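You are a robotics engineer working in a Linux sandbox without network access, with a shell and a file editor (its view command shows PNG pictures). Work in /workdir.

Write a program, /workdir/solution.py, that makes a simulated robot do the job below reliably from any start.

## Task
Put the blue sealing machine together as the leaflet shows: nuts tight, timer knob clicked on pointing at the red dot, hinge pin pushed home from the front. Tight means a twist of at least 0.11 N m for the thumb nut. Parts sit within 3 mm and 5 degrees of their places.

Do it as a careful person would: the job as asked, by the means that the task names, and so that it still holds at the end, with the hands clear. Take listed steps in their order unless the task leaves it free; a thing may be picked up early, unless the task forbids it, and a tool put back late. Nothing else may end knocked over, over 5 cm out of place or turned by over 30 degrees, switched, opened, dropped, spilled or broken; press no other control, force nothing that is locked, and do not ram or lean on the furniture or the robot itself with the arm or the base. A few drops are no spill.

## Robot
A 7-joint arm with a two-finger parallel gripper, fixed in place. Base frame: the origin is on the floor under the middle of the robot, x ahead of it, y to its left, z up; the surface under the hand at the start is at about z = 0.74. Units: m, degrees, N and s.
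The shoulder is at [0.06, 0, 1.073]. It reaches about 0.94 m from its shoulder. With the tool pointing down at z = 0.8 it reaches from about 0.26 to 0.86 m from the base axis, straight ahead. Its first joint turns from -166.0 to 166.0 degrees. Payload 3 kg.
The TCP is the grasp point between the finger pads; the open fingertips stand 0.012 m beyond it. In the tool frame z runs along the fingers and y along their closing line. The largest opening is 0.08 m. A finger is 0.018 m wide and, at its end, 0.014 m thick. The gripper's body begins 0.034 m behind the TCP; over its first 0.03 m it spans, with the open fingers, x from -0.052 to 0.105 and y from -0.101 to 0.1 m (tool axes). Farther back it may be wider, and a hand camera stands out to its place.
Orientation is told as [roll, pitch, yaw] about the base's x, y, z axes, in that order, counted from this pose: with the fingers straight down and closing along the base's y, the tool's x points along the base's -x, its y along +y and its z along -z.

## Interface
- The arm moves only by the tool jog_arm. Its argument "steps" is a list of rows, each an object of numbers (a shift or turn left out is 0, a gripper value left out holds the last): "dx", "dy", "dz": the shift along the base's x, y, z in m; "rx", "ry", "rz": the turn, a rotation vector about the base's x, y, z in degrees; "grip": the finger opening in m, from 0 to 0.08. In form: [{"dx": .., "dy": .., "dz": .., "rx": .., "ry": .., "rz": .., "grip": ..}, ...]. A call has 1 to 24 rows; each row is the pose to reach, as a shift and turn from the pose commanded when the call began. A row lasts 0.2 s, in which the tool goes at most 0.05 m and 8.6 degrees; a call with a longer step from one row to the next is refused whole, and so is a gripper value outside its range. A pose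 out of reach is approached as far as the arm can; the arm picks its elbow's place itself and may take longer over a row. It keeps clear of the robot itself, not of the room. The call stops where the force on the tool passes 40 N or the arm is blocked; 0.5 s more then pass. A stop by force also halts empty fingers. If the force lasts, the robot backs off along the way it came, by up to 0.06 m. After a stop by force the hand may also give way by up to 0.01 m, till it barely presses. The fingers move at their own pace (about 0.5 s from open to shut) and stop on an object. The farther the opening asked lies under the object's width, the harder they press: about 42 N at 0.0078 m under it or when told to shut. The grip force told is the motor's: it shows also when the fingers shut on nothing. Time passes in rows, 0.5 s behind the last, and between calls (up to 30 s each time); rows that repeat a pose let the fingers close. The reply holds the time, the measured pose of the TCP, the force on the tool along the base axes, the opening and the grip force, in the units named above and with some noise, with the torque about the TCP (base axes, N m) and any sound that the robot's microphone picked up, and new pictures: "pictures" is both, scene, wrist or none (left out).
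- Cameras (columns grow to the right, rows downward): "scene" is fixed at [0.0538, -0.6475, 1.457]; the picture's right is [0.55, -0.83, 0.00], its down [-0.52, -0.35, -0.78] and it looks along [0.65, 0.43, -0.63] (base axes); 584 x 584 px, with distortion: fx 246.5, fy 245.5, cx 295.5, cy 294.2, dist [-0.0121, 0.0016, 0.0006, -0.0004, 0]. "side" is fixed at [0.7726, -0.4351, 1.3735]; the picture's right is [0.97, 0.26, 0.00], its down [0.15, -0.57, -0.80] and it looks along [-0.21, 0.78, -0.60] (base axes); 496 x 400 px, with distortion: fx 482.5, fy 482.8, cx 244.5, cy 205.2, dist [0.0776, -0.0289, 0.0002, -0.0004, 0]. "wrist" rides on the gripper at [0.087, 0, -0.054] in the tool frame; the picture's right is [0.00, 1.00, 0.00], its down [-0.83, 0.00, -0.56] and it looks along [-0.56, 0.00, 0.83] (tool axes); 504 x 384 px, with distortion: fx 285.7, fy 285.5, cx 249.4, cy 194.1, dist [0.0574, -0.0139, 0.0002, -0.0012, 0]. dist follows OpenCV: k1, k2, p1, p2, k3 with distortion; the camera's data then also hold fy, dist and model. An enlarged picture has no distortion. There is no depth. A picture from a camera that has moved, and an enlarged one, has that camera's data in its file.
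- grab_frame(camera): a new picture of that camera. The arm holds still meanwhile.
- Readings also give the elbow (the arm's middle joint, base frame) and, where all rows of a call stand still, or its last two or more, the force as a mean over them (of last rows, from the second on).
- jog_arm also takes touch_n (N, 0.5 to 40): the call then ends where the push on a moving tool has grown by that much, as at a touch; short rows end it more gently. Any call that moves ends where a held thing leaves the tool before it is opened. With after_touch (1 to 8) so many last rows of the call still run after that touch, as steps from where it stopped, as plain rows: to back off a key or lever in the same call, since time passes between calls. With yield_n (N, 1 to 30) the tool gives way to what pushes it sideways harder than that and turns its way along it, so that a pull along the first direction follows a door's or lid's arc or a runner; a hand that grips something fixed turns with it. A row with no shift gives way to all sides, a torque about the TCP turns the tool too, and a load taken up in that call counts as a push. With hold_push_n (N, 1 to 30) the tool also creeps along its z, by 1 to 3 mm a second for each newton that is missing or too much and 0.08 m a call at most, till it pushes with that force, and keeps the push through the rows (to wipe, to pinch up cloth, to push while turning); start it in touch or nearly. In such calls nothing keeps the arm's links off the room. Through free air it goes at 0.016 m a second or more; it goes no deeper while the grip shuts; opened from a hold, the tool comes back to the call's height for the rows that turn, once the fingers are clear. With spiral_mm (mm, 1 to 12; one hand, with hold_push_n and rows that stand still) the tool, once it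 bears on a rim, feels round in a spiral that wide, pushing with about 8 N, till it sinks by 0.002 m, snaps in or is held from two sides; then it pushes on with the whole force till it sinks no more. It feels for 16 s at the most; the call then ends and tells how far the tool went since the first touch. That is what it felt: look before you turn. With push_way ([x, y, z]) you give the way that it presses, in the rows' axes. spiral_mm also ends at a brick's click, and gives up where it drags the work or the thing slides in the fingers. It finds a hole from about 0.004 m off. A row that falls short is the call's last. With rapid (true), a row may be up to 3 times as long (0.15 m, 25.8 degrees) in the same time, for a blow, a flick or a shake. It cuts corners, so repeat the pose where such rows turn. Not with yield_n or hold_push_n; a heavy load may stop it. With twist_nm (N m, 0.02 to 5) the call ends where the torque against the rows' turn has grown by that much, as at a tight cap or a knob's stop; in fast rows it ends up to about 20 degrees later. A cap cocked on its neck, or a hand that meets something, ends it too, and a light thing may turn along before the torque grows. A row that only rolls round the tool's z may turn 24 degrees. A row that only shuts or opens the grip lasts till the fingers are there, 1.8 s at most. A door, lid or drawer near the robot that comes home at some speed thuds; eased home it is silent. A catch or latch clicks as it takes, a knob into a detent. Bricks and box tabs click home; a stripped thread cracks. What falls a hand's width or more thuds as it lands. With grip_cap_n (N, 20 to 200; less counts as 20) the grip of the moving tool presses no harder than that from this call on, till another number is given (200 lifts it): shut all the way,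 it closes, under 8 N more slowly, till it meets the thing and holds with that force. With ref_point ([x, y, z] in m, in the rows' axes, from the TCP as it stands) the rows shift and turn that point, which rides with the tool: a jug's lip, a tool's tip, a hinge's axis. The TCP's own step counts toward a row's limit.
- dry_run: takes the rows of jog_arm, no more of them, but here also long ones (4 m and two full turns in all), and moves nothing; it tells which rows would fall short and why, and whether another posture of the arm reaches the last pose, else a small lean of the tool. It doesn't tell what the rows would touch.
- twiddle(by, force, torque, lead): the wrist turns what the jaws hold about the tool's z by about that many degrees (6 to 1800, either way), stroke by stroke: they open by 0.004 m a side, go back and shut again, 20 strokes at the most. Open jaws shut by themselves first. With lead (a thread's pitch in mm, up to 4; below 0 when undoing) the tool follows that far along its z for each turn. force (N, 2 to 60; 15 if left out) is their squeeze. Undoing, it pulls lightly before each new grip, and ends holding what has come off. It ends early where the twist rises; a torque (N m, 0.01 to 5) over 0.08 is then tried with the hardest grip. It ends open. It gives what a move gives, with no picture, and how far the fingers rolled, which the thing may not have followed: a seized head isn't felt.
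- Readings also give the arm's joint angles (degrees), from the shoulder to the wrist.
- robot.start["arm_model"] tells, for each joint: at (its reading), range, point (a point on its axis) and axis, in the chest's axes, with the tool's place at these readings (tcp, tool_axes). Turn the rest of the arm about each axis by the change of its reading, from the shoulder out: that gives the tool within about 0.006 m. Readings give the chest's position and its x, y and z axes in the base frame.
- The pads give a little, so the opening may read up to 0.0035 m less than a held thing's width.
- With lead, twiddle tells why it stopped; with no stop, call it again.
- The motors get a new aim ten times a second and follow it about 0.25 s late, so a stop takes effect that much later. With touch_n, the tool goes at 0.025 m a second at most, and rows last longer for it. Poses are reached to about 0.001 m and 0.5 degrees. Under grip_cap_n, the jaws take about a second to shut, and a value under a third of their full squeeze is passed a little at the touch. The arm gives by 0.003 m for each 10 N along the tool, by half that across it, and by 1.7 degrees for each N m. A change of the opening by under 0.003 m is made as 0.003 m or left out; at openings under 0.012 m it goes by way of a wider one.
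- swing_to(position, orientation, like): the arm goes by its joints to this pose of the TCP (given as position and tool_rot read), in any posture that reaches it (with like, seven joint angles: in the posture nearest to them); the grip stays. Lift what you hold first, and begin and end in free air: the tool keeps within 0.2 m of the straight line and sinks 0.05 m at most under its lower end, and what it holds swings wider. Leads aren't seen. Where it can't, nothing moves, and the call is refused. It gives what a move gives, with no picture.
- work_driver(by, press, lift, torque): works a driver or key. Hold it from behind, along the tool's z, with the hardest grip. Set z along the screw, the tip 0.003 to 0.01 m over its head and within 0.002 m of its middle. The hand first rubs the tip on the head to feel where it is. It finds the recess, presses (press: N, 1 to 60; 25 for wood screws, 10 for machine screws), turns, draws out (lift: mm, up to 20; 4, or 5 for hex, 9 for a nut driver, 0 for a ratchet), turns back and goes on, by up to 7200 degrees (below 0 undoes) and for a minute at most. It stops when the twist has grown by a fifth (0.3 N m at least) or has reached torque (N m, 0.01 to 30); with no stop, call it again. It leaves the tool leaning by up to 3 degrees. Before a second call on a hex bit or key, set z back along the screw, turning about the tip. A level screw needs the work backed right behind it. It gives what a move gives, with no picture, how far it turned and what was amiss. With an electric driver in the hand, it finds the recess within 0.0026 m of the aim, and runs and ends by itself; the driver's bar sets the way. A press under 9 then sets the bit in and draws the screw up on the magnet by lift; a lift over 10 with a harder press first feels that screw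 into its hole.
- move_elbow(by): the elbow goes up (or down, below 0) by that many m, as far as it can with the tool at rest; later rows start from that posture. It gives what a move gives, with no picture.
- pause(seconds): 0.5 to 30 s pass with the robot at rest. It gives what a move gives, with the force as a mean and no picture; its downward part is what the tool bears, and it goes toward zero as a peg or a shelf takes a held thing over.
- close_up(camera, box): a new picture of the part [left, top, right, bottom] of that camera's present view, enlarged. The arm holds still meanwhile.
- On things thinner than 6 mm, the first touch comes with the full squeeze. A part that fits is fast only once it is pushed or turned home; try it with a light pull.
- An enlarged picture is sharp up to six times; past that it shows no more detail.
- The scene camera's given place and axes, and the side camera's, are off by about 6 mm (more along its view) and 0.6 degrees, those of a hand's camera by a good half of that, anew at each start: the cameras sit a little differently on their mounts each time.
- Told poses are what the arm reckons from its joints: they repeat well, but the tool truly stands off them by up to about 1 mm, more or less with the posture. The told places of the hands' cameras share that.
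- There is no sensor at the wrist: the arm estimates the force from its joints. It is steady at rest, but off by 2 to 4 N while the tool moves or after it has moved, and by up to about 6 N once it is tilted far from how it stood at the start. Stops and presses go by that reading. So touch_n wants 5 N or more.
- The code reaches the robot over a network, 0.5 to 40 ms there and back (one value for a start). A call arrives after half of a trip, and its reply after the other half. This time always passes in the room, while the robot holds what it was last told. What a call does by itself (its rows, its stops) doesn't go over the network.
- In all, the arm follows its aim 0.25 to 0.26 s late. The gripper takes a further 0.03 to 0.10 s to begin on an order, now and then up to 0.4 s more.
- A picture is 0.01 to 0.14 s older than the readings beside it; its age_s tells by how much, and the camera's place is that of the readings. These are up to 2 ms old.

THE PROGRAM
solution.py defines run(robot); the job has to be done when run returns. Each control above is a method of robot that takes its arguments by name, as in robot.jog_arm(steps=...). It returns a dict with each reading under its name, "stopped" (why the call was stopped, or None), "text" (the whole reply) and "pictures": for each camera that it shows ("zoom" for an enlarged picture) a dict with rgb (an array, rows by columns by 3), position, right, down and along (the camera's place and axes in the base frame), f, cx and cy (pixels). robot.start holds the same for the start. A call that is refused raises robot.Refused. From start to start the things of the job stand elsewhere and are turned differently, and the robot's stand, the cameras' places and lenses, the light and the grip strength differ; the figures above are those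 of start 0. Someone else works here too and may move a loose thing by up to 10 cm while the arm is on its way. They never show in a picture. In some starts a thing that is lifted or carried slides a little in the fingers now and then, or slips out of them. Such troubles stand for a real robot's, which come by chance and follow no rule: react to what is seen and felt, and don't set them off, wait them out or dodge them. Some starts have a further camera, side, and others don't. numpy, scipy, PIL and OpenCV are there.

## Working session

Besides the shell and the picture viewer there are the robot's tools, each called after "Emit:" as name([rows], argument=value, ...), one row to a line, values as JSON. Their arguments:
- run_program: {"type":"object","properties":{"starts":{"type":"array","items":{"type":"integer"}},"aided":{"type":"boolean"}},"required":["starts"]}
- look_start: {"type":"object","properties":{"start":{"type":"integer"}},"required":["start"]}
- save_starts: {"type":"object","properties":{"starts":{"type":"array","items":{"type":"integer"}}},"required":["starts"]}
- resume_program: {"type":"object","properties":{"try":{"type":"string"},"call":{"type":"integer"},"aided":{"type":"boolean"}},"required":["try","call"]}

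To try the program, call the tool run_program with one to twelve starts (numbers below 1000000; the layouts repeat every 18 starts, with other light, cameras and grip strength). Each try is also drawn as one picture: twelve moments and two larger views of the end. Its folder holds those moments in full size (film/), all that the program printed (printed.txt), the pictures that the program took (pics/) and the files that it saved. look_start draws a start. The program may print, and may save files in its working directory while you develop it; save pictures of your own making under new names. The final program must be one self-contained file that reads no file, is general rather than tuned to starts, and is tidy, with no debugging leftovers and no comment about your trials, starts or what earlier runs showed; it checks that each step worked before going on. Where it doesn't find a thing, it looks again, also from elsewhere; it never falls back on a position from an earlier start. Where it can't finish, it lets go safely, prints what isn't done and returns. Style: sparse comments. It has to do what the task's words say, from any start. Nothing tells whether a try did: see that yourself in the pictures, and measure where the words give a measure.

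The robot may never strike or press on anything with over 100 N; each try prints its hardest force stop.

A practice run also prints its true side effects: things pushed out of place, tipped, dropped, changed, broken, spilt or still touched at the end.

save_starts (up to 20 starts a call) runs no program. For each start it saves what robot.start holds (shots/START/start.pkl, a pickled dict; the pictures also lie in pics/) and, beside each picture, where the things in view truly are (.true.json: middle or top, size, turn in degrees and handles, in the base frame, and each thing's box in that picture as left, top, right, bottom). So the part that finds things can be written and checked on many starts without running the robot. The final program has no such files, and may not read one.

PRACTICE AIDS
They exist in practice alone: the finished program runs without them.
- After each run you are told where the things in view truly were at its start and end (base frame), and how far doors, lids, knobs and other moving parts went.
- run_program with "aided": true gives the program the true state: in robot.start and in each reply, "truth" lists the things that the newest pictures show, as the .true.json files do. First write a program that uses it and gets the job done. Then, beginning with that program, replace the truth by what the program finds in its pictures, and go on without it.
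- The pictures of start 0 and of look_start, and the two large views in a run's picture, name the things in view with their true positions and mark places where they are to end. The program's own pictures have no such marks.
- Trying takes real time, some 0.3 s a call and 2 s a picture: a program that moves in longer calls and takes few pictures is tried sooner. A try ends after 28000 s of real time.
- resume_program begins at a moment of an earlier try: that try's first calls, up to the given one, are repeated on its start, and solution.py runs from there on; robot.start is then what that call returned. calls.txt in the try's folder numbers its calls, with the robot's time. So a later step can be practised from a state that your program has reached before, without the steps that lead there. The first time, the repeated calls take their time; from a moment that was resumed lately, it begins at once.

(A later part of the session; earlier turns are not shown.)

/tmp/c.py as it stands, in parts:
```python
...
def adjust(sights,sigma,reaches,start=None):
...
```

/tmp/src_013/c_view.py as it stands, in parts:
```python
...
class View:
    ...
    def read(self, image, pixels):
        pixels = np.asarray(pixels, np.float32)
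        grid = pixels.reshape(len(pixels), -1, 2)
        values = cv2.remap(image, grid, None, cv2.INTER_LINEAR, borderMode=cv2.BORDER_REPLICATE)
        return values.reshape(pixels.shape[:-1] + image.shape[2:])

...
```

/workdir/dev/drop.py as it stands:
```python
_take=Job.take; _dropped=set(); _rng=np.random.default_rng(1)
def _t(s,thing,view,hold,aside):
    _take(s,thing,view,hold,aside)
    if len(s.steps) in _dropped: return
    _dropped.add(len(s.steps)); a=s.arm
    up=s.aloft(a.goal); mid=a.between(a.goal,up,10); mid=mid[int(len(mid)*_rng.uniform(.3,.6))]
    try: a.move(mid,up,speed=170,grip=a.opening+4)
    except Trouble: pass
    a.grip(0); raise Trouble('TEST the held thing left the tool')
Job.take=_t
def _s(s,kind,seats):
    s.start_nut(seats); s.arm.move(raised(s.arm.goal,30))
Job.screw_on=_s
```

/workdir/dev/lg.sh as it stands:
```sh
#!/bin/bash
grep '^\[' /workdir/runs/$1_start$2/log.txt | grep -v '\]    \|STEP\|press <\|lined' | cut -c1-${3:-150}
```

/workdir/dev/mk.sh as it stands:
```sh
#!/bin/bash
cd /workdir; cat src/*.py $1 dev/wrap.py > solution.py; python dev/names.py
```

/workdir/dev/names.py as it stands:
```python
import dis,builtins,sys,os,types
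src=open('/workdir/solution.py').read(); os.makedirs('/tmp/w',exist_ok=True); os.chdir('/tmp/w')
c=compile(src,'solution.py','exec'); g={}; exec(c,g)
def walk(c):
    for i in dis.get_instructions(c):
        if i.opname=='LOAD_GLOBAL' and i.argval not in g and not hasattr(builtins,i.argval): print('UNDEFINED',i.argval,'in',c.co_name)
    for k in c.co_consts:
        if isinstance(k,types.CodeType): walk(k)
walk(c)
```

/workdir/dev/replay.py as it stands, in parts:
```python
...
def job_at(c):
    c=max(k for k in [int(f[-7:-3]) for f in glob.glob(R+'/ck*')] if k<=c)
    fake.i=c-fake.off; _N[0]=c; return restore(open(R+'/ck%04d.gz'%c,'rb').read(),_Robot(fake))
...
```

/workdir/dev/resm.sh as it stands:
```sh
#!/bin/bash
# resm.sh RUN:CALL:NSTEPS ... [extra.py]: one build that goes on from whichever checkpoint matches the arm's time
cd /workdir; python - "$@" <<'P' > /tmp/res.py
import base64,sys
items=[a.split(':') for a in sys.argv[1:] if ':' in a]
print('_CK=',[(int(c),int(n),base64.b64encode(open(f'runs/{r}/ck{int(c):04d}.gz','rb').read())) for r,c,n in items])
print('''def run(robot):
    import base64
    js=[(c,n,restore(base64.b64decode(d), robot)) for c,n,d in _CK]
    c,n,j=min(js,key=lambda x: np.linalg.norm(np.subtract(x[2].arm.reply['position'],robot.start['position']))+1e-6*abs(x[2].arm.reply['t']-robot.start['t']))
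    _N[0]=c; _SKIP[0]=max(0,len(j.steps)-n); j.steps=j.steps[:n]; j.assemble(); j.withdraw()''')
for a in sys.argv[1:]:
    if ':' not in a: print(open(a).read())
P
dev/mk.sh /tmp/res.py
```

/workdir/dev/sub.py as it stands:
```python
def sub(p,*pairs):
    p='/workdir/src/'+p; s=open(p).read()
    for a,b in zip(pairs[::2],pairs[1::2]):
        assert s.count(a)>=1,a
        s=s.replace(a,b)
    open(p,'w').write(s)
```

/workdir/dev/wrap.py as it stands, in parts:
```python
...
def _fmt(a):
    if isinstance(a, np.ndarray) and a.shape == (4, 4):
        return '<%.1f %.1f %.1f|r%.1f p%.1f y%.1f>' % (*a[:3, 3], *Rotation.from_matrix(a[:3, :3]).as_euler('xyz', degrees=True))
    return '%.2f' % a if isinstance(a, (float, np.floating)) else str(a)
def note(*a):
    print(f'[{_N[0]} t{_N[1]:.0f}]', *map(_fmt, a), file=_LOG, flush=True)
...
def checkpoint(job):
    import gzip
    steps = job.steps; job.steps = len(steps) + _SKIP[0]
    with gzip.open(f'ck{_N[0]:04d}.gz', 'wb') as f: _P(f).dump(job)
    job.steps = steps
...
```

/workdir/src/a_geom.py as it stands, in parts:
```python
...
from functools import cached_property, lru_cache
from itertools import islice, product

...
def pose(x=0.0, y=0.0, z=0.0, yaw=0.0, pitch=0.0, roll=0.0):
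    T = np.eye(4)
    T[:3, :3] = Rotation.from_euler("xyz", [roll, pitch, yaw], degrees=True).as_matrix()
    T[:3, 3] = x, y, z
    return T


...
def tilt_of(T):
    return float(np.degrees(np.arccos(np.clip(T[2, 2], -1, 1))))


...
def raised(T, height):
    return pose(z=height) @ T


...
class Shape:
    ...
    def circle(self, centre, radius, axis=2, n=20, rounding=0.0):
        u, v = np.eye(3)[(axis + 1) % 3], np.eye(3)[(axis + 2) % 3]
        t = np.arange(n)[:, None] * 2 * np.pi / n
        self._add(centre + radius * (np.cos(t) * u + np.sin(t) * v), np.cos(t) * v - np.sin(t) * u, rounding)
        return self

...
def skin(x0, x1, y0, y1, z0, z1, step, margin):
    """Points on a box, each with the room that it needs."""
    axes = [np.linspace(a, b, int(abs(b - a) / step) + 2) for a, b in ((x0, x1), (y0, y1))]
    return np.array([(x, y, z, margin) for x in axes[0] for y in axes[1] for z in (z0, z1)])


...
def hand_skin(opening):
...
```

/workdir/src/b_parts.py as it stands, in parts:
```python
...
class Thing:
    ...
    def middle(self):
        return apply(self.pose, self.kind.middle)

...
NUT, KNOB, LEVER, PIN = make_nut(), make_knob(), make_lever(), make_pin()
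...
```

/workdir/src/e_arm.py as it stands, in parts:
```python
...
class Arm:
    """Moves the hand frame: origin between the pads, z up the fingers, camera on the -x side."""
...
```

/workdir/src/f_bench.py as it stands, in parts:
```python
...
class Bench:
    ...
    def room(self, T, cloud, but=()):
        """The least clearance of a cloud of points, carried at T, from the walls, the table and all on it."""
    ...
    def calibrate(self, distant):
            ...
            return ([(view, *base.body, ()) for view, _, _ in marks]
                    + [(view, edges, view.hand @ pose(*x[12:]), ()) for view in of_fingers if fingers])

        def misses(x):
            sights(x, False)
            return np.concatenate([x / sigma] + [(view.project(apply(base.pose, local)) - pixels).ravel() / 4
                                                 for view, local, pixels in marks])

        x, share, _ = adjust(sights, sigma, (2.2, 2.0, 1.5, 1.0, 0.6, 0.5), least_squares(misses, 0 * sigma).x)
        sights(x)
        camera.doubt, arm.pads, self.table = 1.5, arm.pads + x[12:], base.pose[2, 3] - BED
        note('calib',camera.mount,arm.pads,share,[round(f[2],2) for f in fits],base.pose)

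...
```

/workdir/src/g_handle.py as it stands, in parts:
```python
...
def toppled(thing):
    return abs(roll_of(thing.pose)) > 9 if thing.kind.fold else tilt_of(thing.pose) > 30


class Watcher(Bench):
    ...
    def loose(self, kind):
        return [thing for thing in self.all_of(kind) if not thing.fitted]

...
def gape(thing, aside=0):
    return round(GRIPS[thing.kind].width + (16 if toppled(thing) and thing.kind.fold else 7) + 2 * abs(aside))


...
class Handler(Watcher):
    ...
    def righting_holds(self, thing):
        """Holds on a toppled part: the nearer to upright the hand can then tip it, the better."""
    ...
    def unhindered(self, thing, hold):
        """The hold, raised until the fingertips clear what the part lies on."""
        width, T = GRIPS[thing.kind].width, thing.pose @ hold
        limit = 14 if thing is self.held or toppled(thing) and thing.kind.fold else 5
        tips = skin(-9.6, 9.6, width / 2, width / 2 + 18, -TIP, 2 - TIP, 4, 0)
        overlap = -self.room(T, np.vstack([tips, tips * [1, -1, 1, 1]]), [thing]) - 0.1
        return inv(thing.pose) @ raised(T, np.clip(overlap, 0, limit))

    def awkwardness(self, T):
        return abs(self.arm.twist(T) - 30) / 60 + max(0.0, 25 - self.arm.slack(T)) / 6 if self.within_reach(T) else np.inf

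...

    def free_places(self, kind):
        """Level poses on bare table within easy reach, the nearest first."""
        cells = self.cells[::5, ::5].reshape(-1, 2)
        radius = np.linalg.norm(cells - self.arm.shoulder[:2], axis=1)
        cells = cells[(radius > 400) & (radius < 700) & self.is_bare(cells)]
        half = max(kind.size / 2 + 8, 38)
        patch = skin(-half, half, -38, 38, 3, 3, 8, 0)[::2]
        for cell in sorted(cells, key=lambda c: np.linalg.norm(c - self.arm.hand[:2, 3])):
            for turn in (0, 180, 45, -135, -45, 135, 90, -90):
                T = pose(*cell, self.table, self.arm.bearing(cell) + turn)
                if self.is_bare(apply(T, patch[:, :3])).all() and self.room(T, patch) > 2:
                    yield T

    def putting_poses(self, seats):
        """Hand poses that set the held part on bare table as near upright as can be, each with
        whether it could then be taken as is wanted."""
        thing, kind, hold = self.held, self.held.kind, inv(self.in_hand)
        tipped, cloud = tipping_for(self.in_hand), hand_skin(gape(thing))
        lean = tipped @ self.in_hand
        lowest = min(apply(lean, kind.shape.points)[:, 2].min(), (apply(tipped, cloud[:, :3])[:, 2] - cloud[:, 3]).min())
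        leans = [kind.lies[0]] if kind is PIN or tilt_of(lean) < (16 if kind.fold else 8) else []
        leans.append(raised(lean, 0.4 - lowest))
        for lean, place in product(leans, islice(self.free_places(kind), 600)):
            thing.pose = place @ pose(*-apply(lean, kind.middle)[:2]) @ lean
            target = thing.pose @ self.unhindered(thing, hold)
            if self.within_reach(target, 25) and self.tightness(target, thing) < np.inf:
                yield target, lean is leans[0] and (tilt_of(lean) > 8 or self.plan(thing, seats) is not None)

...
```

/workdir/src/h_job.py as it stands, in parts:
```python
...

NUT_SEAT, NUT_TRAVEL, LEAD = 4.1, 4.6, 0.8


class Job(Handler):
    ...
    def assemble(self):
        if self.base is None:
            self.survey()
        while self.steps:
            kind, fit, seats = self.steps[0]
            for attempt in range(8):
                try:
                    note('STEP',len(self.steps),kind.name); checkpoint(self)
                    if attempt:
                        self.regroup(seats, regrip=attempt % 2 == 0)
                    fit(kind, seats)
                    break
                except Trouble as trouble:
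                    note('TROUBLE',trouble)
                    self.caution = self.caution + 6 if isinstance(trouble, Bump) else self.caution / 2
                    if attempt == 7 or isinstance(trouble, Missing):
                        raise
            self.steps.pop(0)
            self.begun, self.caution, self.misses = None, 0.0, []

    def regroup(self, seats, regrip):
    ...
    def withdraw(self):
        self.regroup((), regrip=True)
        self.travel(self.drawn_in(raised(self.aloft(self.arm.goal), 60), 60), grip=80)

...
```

```bash
cd /workdir; python - <<'E'
exec(open('dev/sub.py').read())
sub('f_bench.py','''        x, share, _ = adjust(sights, sigma, (2.2, 2.0, 1.5, 1.0, 0.6, 0.5), least_squares(misses, 0 * sigma).x)
''','''        # Raising base and camera together changes little, so the fit is begun at several heights.
        rough, upward = least_squares(misses, 0 * sigma).x, np.r_[views[0].told[2, :3], np.eye(12)[5]]
        x, share, _ = max((adjust(sights, sigma, (2.2, 2.0, 1.5, 1.0, 0.6, 0.5), rough + rise * upward)
                           for rise in (-3, -1.5, 0, 1.5, 3)), key=lambda fit: fit[1])
''')
E
cat > /tmp/d.py <<'E'
import sys
RUN='024_start62'
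exec(open('/workdir/dev/replay.py').read())
print(sorted(glob.glob(R+'/ck*')))
j=job_at(700)
t=[t for t in j.loose(NUT) if toppled(t)]
print(j.last_seen,[ (x.kind.name,x.middle) for x in j.things])
t=Thing(NUT,pose(650.3,25.8,749.1,90.5,89.8,-1.5)); j.things.append(t)
for c,h in j.righting_holds(t):
    h2=j.unhindered(t,h); T=t.pose@h2
    cloud=hand_skin(gape(t)); b=cloud[:,3]>3
    print(round(c,1),_fmt(T),j.awkwardness(T),j.room(T,cloud[b],[t]),j.room(raised(T,.8),cloud[~b],[t]))
im=j.bare[::-1].copy()*200
for x in j.things:
    p=((x.middle[:2]-j.cells[0,0])/5).astype(int); cv2.circle(im,(p[0],439-p[1]),2,100,-1)
cv2.imwrite('/workdir/pics/m.png',cv2.resize(im[40:300,220:],None,fx=2,fy=2))
E
python /tmp/d.py
```

```text
['/workdir/runs/024_start62/ck0337.gz', '/workdir/runs/024_start62/ck0341.gz', '/workdir/runs/024_start62/ck0566.gz', '/workdir/runs/024_start62/ck0773.gz', '/workdir/runs/024_start62/ck0965.gz', '/workdir/runs/024_start62/ck1172.gz', '/workdir/runs/024_start62/ck1381.gz', '/workdir/runs/024_start62/ck1597.gz']
{<__main__.Kind object at 0x7f1aac24d370>: array([650.31,  25.09, 752.52])} [('base', array([797.77, 280.4 , 816.82])), ('leaflet', array([957.32, 318.76, 877.49])), ('pressing arm', array([635.04, 286.43, 760.3 ])), ('pin block', array([562.58,  73.18, 761.77])), ('thumb nut', array([719.89,  74.99, 748.81])), ('timer knob', array([819.03,  40.12, 749.58])), ('insulating bar', array([795.44, 260.32, 801.98])), ('heating wire', array([795.44, 260.32, 805.98])), ('wire cover', array([795.44, 260.32, 804.43])), ('clamp plate', array([820.77, 257.38, 802.09])), ('clamp plate', array([770.11, 263.27, 802.07])), ('thumb nut', array([813.88, 202.54, 815.79])), ('thumb nut', array([776.15, 317.75, 815.64]))]
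113.6 <650.1 31.4 754.3|r-0.0 p-24.0 y92.0> 0.982680191923672 -27.67010592069414 0.4999999999998181
100.2 <650.1 32.3 753.6|r-0.0 p-12.0 y92.0> 0.9812022742845613 -2.3239221388138276 1.0347275626623287
87.7 <650.0 33.3 753.7|r0.0 p0.0 y92.0> 0.9796569089928141 1.2615895933188082 2.899565398915615
73.5 <650.0 34.5 753.6|r0.0 p15.0 y92.0> 0.9777333095107745 -5.749249202562078 0.619347608196722
60.7 <650.0 35.6 754.7|r0.0 p30.0 y92.0> 0.9759409625031883 -13.315646745681898 0.4999999999999318
50.9 <649.9 36.4 755.0|r0.0 p43.0 y92.0> 0.9745885451394618 -14.477612301971316 0.4999999999998181
50.9 <650.0 35.2 754.3|r0.0 p-24.0 y-88.0> 2.023365966119073 -10.039482392811715 0.4999999999999318
61.4 <650.0 34.3 753.6|r0.0 p-12.0 y-88.0> 2.021888349737057 -4.157324845431981 1.0347275626623287
73.0 <650.0 33.3 753.7|r0.0 p0.0 y-88.0> 2.0203430910071867 1.2615895933188082 2.899565398915615
88.7 <650.1 32.1 753.6|r-0.0 p15.0 y-88.0> 2.0184193263913843 6.773563977840411 0.6193476081969493
106.0 <650.1 31.0 754.7|r0.0 p30.0 y-88.0> 2.0166265282368 17.98446343573653 0.4999999999999318
122.1 <650.1 30.2 755.0|r-0.0 p43.0 y-88.0> 2.015273580586394 3.9897668352799656 0.4999999999998181
```

View /workdir/pics/m.png

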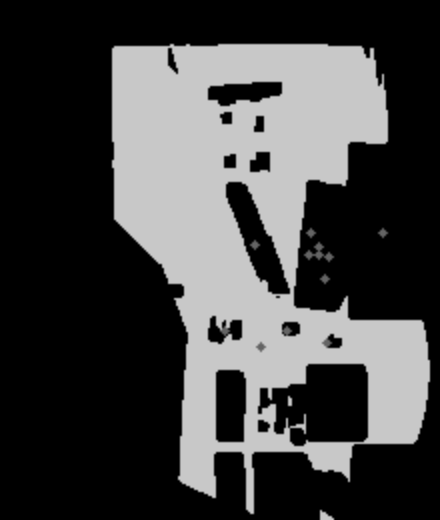

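```bash
cd /workdir; python - <<'E'
exec(open('dev/sub.py').read())
sub('a_geom.py','import islice, product','import chain, islice, product')
sub('g_handle.py','''    def free_places(self, kind):
        """Level poses on bare table within easy reach, the nearest first."""''','''    def free_places(self, length, width):
        """Level poses amid so much bare table, within easy reach, the nearest first."""''',
'''        half = max(kind.size / 2 + 8, 38)
        patch = skin(-half, half, -38, 38, 3, 3, 8, 0)[::2]
''','''        patch = skin(-length / 2, length / 2, -width / 2, width / 2, 3, 3, 8, 0)[::2]
''',
'''        for lean, place in product(leans, islice(self.free_places(kind), 600)):
''','''        roomy = self.free_places(240, 220) if tilt_of(lean) > 30 and kind.size < 80 else ()
        places = chain(islice(roomy, 100), self.free_places(max(kind.size + 16, 76), 76))
        for lean, place in product(leans, islice(places, 600)):
''')
E
dev/resm.sh 023_start62:337:1 023_start60:472:1
```

```text
(no output)
```

Emit:
resume_program(try="023_start62", call=337, aided=true)

```text
start 62: the program ran to its end; ended at 805 s after 256 calls; force stops 0; side effects: none; picture: runs/029_start62/film.png
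truly, at the start (base frame, m): sealer base middle [0.8, 0.281, 0.788], turned -97.0 degrees; insulating bar middle [0.609, 0.618, 0.754], turned 4.0 degrees; heating wire middle [0.615, 0.527, 0.753], turned 4.0 degrees; wire cover middle [0.612, 0.572, 0.756], turned 4.0 degrees; clamp plate middle [0.606, 0.661, 0.753], turned 4.0 degrees; clamp plate middle [0.618, 0.486, 0.753], turned 4.0 degrees; pressing arm middle [0.637, 0.286, 0.755], turned -70.0 degrees; hinge pin middle [0.564, 0.074, 0.767], turned -101.0 degrees; thumb nut middle [0.665, 0.098, 0.747], turned 92.0 degrees; thumb nut middle [0.682, -0.025, 0.747], turned 137.0 degrees; thumb nut middle [0.723, 0.075, 0.747], turned 102.0 degrees; thumb nut middle [0.626, 0.105, 0.747], turned 103.0 degrees; timer knob middle [0.822, 0.041, 0.748], turned -9.0 degrees; pin block middle [0.565, 0.073, 0.761], turned -101.0 degrees; tartlet insert middle [0.575, -0.116, 0.751], turned -91.0 degrees; short divider middle [0.65, -0.116, 0.759], turned -90.0 degrees
truly, at the end (base frame, m): sealer base middle [0.8, 0.281, 0.788], turned -97.0 degrees; insulating bar middle [0.798, 0.261, 0.8], turned 83.0 degrees; heating wire middle [0.798, 0.262, 0.804], turned 83.0 degrees; wire cover middle [0.798, 0.262, 0.802], turned 83.0 degrees; clamp plate middle [0.773, 0.263, 0.801], turned 83.0 degrees; clamp plate middle [0.823, 0.258, 0.801], turned 83.0 degrees; pressing arm middle [0.637, 0.286, 0.755], turned -70.0 degrees; hinge pin middle [0.564, 0.074, 0.767], turned -101.0 degrees; thumb nut middle [0.778, 0.319, 0.815], turned 100.0 degrees; thumb nut middle [0.829, 0.313, 0.81], turned -20.0 degrees; thumb nut middle [0.723, 0.075, 0.747], turned 102.0 degrees; thumb nut middle [0.816, 0.204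, 0.815], turned 104.0 degrees; timer knob middle [0.822, 0.041, 0.748], turned -9.0 degrees; sealer leaflet middle [0.974, 0.319, 0.873], turned -90.0 degrees; pin block middle [0.565, 0.073, 0.761], turned -101.0 degrees; parts rest middle [0.612, 0.573, 0.746], turned -86.0 degrees
```

Emit:
resume_program(try="023_start60", call=472, aided=true)

```text
start 60: the program ran to its end; ended at 768 s after 102 calls; force stops 0; side effects: none; picture: runs/030_start60/film.png
truly, at the start (base frame, m): sealer base middle [0.758, 0.059, 0.788], turned -89.0 degrees; insulating bar middle [0.735, 0.402, 0.754], turned -23.0 degrees; heating wire middle [0.7, 0.319, 0.753], turned -23.0 degrees; wire cover middle [0.718, 0.36, 0.756], turned -23.0 degrees; clamp plate middle [0.752, 0.442, 0.753], turned -23.0 degrees; clamp plate middle [0.684, 0.281, 0.753], turned -23.0 degrees; pressing arm middle [0.582, 0.055, 0.755], turned -80.0 degrees; hinge pin middle [0.527, -0.192, 0.767], turned -80.0 degrees; thumb nut middle [0.647, -0.16, 0.747], turned 109.0 degrees; thumb nut middle [0.743, -0.134, 0.747], turned 102.0 degrees; thumb nut middle [0.604, -0.144, 0.747], turned 23.0 degrees; thumb nut middle [0.67, -0.098, 0.747], turned -153.0 degrees; timer knob middle [0.819, -0.189, 0.748], turned -16.0 degrees; pin block middle [0.527, -0.192, 0.761], turned -80.0 degrees
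truly, at the end (base frame, m): sealer base middle [0.758, 0.059, 0.788], turned -89.0 degrees; insulating bar middle [0.758, 0.039, 0.8], turned 91.0 degrees; heating wire middle [0.759, 0.039, 0.804], turned 91.0 degrees; wire cover middle [0.759, 0.039, 0.802], turned 91.0 degrees; clamp plate middle [0.734, 0.039, 0.801], turned 90.0 degrees; clamp plate middle [0.784, 0.04, 0.801], turned 91.0 degrees; pressing arm middle [0.582, 0.055, 0.755], turned -80.0 degrees; hinge pin middle [0.527, -0.192, 0.767], turned -80.0 degrees; thumb nut middle [0.732, 0.094, 0.815], turned 126.0 degrees; thumb nut middle [0.734, -0.016, 0.815], turned 72.0 degrees; thumb nut middle [0.785, -0.015, 0.815], turned 41.0 degrees; thumb nut middle [0.783, 0.095, 0.815], turned 69.0 degrees; timer knob middle [0.731, -0.072, 0.807], turned -89.0 degrees; pin block middle [0.527, -0.192, 0.761], turned -80.0 degrees; sealer leaflet middle [0.925, 0.061, 0.873], turned -90.0 degrees; long divider middle [0.68, -0.366, 0.759], turned -90.0 degrees
```

```bash
cd /workdir; dev/lg.sh 029 62 150 | grep -v "confirm\|candid" | head -20; echo; dev/lg.sh 030 60 150 | grep -v "confirm\|candid"| head -20
```

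```text
[341 t422] TROUBLE the thumb nut has left the fingers
[363 t479] study thumb nut <681.4 -57.3 756.4|r-180.0 p0.1 y0.2> [0.47, 0.92, 0.23, 0.48, 0.92, 0.17, 0.47]
[373 t491] take thumb nut hold <-1.6 -0.9 1.9|r180.0 p24.1 y29.8> 0 err <1.3 -0.3 3.3|r-0.0 p-0.0 y0.1> 16.50 35.10 slack 227.96
[373 t491] set down <424.2 457.7 757.8|r0.0 p43.0 y96.0> <424.3 456.9 755.3|r-130.3 p53.2 y151.7>
[374 t494] TROUBLE stopped in row 11: the held thing left the tool; the commanded pose is now the measured one
[385 t511] study thumb nut <673.4 109.6 748.9|r-1.6 p89.8 y75.4> [0.24, 0.2, 0.93, 0.23, 0.18, 0.92, 0.29]
[395 t526] take thumb nut hold <-4.4 -0.0 8.7|r0.0 p-74.8 y0.0> 0 err <0.2 -0.5 -0.3|r0.0 p0.0 y0.2> 16.00 35.10 slack 146.36
[395 t526] set down <425.2 448.4 755.0|r0.0 p-24.0 y96.0> <425.6 444.2 746.2|r0.1 p50.8 y95.8>
[407 t546] study thumb nut <425.0 449.8 748.6|r-50.1 p90.0 y44.6> [0.19, 0.19, 0.86, 0.22, 0.21, 0.87, 0.34]
[417 t560] take thumb nut hold <-6.3 -0.0 10.6|r0.0 p-47.0 y0.0> 0 err <0.1 -0.1 -0.5|r0.0 p-0.1 y0.2> 16.20 34.80 slack 83.40
[417 t560] set down <421.8 446.0 755.8|r-0.0 p-24.0 y51.0> <423.1 447.7 743.6|r0.1 p23.1 y50.8>
[429 t580] study thumb nut <422.0 446.7 741.2|r-0.0 p0.0 y0.4> [0.99, 0.33, 0.23, 0.99, 0.33, 0.18, 0.33]
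[438 t590] take thumb nut hold <-0.2 -0.9 14.5|r0.0 p-12.0 y75.0> 0 err <-0.6 -0.2 0.2|r-0.0 p0.0 y-0.1> 17.10 34.80 slack 251.59
[452 t601] slip on <-0.3 0.9 11.2|r-0.0 p-0.1 y0.0> [-0.4 -0.2  0. ]
[453 t604] feel stopped in row 3: it sank and bears again, or is held from two sides; the commanded pose is now the measured one [0.4 0.8 0.6]
[455 t604] slip on <-0.4 -1.0 5.2|r-0.2 p0.0 y0.1> [0.4 0.8 0.6]
[458 t605] nut height 5.35 11 <826.9 311.5 829.6|r0.0 p-13.0 y72.2>
[484 t648] nut height 3.67 9 <826.9 311.2 827.9|r0.0 p-13.0 y62.1>
[518 t702] nut height 2.34 9 <826.7 311.3 826.5|r0.0 p-13.0 y62.1>
[552 t754] nut height 0.84 9 <826.8 311.4 825.0|r0.0 p-13.0 y62.1>

[476 t625] TROUBLE the timer knob has left the fingers
[485 t639] study timer knob <835.4 -203.5 757.1|r-179.9 p0.2 y-0.5> [0.26, 0.79, 0.25, 0.27, 0.8, 0.17, 0.26]
[495 t653] take timer knob hold <-1.8 0.4 2.8|r179.8 p24.2 y-13.2> 0 err <0.0 -0.2 -0.3|r0.0 p0.1 y-0.1> 17.80 32.30 slack 56.52
[495 t653] set down <521.6 372.2 756.3|r0.0 p43.0 y-141.1> <518.9 370.1 755.8|r151.9 p63.8 y-172.0>
[511 t690] study timer knob <513.0 362.9 749.1|r174.1 p89.9 y-146.6> [0.19, 0.24, 0.73, 0.2, 0.25, 0.71, 0.57]
[522 t708] take timer knob hold <-5.3 0.0 10.4|r-0.0 p66.0 y180.0> 0 err <-0.3 0.6 -0.3|r-0.1 p0.1 y-0.1> 17.80 32.30 slack 117.78
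[522 t708] set down <522.1 372.6 756.6|r0.0 p43.0 y-141.1> <522.4 372.9 745.0|r-0.2 p23.1 y38.8>
[535 t733] study timer knob <520.2 370.6 740.1|r0.3 p0.4 y-67.0> [0.7, 0.35, 0.19, 0.68, 0.36, 0.19, 0.35]
[544 t743] take timer knob hold <0.0 -0.0 16.6|r0.0 p0.0 y123.8> 0 err <0.3 -0.3 -0.0|r0.1 p-0.0 y-0.1> 17.80 32.10 slack 205.34
[556 t753] slip on <0.1 -0.2 1.3|r-0.1 p0.1 y-0.0> [-0.9  1.1  0.9]
[572 t765] INSPECT timer knob <-0.1 0.0 -0.5|r-0.2 p0.6 y0.8> 0.62
[574 t768] end 882.76 24.38
```

```bash
cd /workdir; grep "STEP 1 " runs/021_start*/log.txt | cut -c1-70; sed '/^def _s/,$d' dev/drop.py > dev/drop1.py; sed -i 's/default_rng(1)/default_rng()/' dev/drop1.py
```

```text
runs/021_start39/log.txt:[693 t888] STEP 1 hinge pin
runs/021_start42/log.txt:[718 t898] STEP 1 hinge pin
runs/021_start44/log.txt:[771 t955] STEP 1 hinge pin
runs/021_start45/log.txt:[706 t852] STEP 1 hinge pin
runs/021_start47/log.txt:[722 t879] STEP 1 hinge pin
runs/021_start48/log.txt:[697 t847] STEP 1 hinge pin
runs/021_start49/log.txt:[715 t870] STEP 1 hinge pin
runs/021_start52/log.txt:[764 t986] STEP 1 hinge pin
runs/021_start58/log.txt:[662 t829] STEP 1 hinge pin
runs/021_start61/log.txt:[657 t793] STEP 1 hinge pin
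```

```bash
cd /workdir; sed -i 's/range(8):\n                try/XX/' src/h_job.py; cat >> dev/drop1.py <<'E'
_g=Arm.look
def _l(s):
    if _N[0]>_LIM[0]: raise RuntimeError('too long')
    if _LIM[0]>9000: _LIM[0]=_N[0]+260
    return _g(s)
Arm.look=_l; _LIM=[99999]
E
dev/resm.sh 021_start45:706:1 021_start58:662:1 021_start61:657:1 dev/drop1.py
```

```text
(no output)
```

Emit:
resume_program(try="021_start45", call=706, aided=true)

```text
start 45: the program ran to its end; ended at 973 s after 83 calls; force stops 0; side effects: none; picture: runs/031_start45/film.png
truly, at the start (base frame, m): sealer base middle [0.697, 0.147, 0.788], turned -76.0 degrees; insulating bar middle [0.622, 0.509, 0.754], turned -16.0 degrees; heating wire middle [0.597, 0.421, 0.753], turned -16.0 degrees; wire cover middle [0.61, 0.464, 0.756], turned -16.0 degrees; clamp plate middle [0.634, 0.55, 0.753], turned -16.0 degrees; clamp plate middle [0.586, 0.382, 0.753], turned -16.0 degrees; pressing arm middle [0.538, 0.13, 0.755], turned -93.0 degrees; hinge pin middle [0.461, -0.022, 0.767], turned -109.0 degrees; thumb nut middle [0.595, -0.026, 0.747], turned 80.0 degrees; thumb nut middle [0.596, -0.089, 0.747], turned -95.0 degrees; thumb nut middle [0.802, 0.032, 0.747], turned 90.0 degrees; thumb nut middle [0.632, -0.085, 0.747], turned 83.0 degrees; timer knob middle [0.779, -0.129, 0.748], turned 132.0 degrees; pin block middle [0.461, -0.023, 0.761], turned -109.0 degrees; parts rest middle [0.61, 0.465, 0.746], turned -106.0 degrees; sealer leaflet middle [0.923, 0.169, 0.873], turned -90.0 degrees
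truly, at the end (base frame, m): sealer base middle [0.698, 0.147, 0.788], turned -76.0 degrees; insulating bar middle [0.703, 0.127, 0.8], turned 104.0 degrees; heating wire middle [0.703, 0.127, 0.804], turned 104.0 degrees; wire cover middle [0.703, 0.128, 0.802], turned 104.0 degrees; clamp plate middle [0.679, 0.121, 0.801], turned -76.0 degrees; clamp plate middle [0.728, 0.133, 0.801], turned 104.0 degrees; pressing arm middle [0.701, 0.136, 0.822], turned -76.0 degrees; hinge pin middle [0.663, 0.267, 0.825], turned -76.0 degrees; thumb nut middle [0.741, 0.08, 0.81], turned 67.0 degrees; thumb nut middle [0.665, 0.174, 0.81], turned -94.0 degrees; thumb nut middle [0.691, 0.068, 0.81], turned 73.0 degrees; thumb nut middle [0.714, 0.187, 0.81], turned 83.0 degrees; timer knob middle [0.701, 0.013, 0.807], turned -75.0 degrees; parts rest middle [0.61, 0.465, 0.746], turned -106.0 degrees; pin block middle [0.462, -0.023, 0.761], turned -109.0 degrees; sealer leaflet middle [0.923, 0.169, 0.873], turned -90.0 degrees
```

Emit:
resume_program(try="021_start58", call=662, aided=true)

```text
start 58: the program ran to its end; ended at 895 s after 54 calls; force stops 0; side effects: none; picture: runs/032_start58/film.png
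truly, at the start (base frame, m): sealer base middle [0.709, 0.1, 0.788], turned -91.0 degrees; insulating bar middle [0.667, 0.455, 0.754], turned 16.0 degrees; heating wire middle [0.691, 0.368, 0.753], turned 16.0 degrees; wire cover middle [0.679, 0.411, 0.756], turned 16.0 degrees; clamp plate middle [0.655, 0.497, 0.753], turned 16.0 degrees; clamp plate middle [0.702, 0.328, 0.753], turned 16.0 degrees; pressing arm middle [0.513, 0.088, 0.755], turned -131.0 degrees; hinge pin middle [0.593, -0.178, 0.767], turned -69.0 degrees; thumb nut middle [0.628, -0.109, 0.747], turned 96.0 degrees; thumb nut middle [0.575, -0.119, 0.747], turned 93.0 degrees; thumb nut middle [0.866, -0.073, 0.747], turned 100.0 degrees; thumb nut middle [0.756, -0.139, 0.747], turned 92.0 degrees; timer knob middle [0.908, -0.072, 0.748], turned -72.0 degrees
truly, at the end (base frame, m): sealer base middle [0.708, 0.1, 0.788], turned -91.0 degrees; insulating bar middle [0.708, 0.08, 0.8], turned 89.0 degrees; heating wire middle [0.708, 0.08, 0.804], turned -91.0 degrees; wire cover middle [0.708, 0.081, 0.802], turned 90.0 degrees; clamp plate middle [0.682, 0.08, 0.801], turned 90.0 degrees; clamp plate middle [0.732, 0.079, 0.801], turned -91.0 degrees; pressing arm middle [0.708, 0.088, 0.822], turned -91.0 degrees; hinge pin middle [0.705, 0.225, 0.825], turned -91.0 degrees; thumb nut middle [0.683, 0.135, 0.81], turned 77.0 degrees; thumb nut middle [0.732, 0.025, 0.81], turned 133.0 degrees; thumb nut middle [0.681, 0.025, 0.81], turned 81.0 degrees; thumb nut middle [0.734, 0.135, 0.81], turned 29.0 degrees; timer knob middle [0.677, -0.031, 0.807], turned -90.0 degrees; parts rest middle [0.679, 0.412, 0.746], turned -74.0 degrees; sealer leaflet middle [0.926, 0.219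, 0.873], turned -85.0 degrees; pin block middle [0.593, -0.178, 0.761], turned -69.0 degrees
```

```bash
cd /workdir; dev/lg.sh 031 45 150 | grep -v "confirm\|candid" | head -24; echo; dev/lg.sh 032 58 150 | grep -v "confirm\|candid"| head -24
```

```text
[733 t907] study pin block <446.3 -19.6 768.7|r-0.5 p-0.4 y-19.8> [0.74, 0.74]
[742 t917] take pin block hold <-11.0 0.0 4.6|r-0.0 p0.0 y-0.0> 0 err <0.0 -0.2 -0.5|r0.2 p-0.1 y0.2> 14.90 22.10 slack 414.97
[743 t920] drawn [ 1.8 -2.8 -4. ]
[745 t922] TROUBLE TEST the held thing left the tool
[756 t937] study hinge pin <404.9 -1.6 749.4|r0.1 p2.8 y-19.3> [0.31, 0.84]
[765 t947] take hinge pin hold <-11.0 0.0 4.6|r-0.0 p0.0 y0.0> 0 err <0.3 0.2 0.2|r0.0 p0.0 y-0.2> 14.90 21.80 slack 440.67
[778 t959] pin in 0 <-17.1 -0.6 -0.1|r0.2 p-0.1 y-0.1> [-0.9  1.1 -1.9]
[782 t967] touch <626.2 255.7 831.9|r-0.3 p1.5 y14.0> [-0.9 -2.8 -3.4]
[783 t968] pushed <-23.0 0.6 4.7|r-0.3 p1.6 y0.2> [-0.4 -1.8 -1.4] True
[787 t970] INSPECT hinge pin <0.1 0.0 0.1|r0.0 p0.1 y0.0> 0.99
[789 t973] end 1598.41 17.37

[671 t841] take pin block hold <-11.0 0.0 4.6|r-0.0 p0.0 y0.0> 0 err <0.3 0.2 0.3|r-0.1 p0.2 y-0.1> 14.50 38.80 slack 257.53
[672 t843] drawn [ 0.3 -0.1  1.1]
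[674 t846] TROUBLE TEST the held thing left the tool
[683 t859] study hinge pin <537.2 -199.1 749.3|r0.0 p3.0 y20.1> [0.73, 0.74]
[692 t868] take hinge pin hold <-11.0 0.0 4.6|r0.0 p0.0 y0.0> 0 err <0.4 -0.2 0.3|r0.2 p-0.1 y-0.1> 14.40 38.20 slack 276.47
[705 t881] pin in 0 <-16.7 0.2 -0.3|r-0.2 p-0.0 y0.1> [-1.   1.8  1.3]
[709 t889] touch <666.7 225.1 832.0|r0.4 p1.2 y-0.7> [-0.8  0.9  2.3]
[710 t890] pushed <-22.6 -0.2 4.9|r0.3 p1.2 y0.0> [-0.9  0.5  2.1] True
[714 t892] INSPECT hinge pin <-0.2 0.1 0.5|r-0.0 p0.1 y-0.1> 0.98
[716 t895] end 1447.37 12.27
```

```bash
cd /workdir; python - <<'E'
exec(open('dev/sub.py').read())
sub('h_job.py','''            kind, fit, seats = self.steps[0]
            for attempt in range(8):
                try:
                    note('STEP',len(self.steps),kind.name); checkpoint(self)
                    if attempt:
                        self.regroup(seats, regrip=attempt % 2 == 0)
                    fit(kind, seats)
                    break
                except Trouble as trouble:
                    note('TROUBLE',trouble)
                    self.caution = self.caution + 6 if isinstance(trouble, Bump) else self.caution / 2
                    if attempt == 7 or isinstance(trouble, Missing):
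                        raise
            self.steps.pop(0)
            self.begun, self.caution, self.misses = None, 0.0, []
''','''            self.persist(*self.steps[0])
            self.steps.pop(0)
            self.begun, self.caution, self.misses = None, 0.0, []

    def persist(self, kind, fit, seats):
        searches = 0
        for attempt in range(ATTEMPTS):
            try:
                note('STEP',len(self.steps),kind.name); checkpoint(self)
                if attempt:
                    self.regroup(seats, regrip=attempt % 2 == 0)
                return fit(kind, seats)
            except Trouble as trouble:
                note('TROUBLE',trouble)
                self.caution = self.caution + 6 if isinstance(trouble, Bump) else self.caution / 2
                searches += isinstance(trouble, Missing)
                if attempt == ATTEMPTS - 1 or searches == 2:
                    raise
''','''NUT_SEAT, NUT_TRAVEL, LEAD = 4.1, 4.6, 0.8
''','''NUT_SEAT, NUT_TRAVEL, LEAD = 4.1, 4.6, 0.8
ATTEMPTS = 10
''','''    except Trouble as trouble:
        print(f"Gave up: {trouble}. Not fitted: {', '.join(kind.name for kind, _, _ in job.steps)}.")
    try:
        job.withdraw()
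    except Trouble as trouble:
        print(f"Could not withdraw: {trouble}.")''','''    except (Trouble, robot.Refused) as trouble:
        print(f"Gave up: {trouble}. Not fitted: {', '.join(kind.name for kind, _, seats in job.steps if seats)}.")
    try:
        job.withdraw()
    except Trouble as trouble:
        print(f"Could not withdraw: {trouble}.")''')
E
dev/mk.sh
```

```text
(no output)
```

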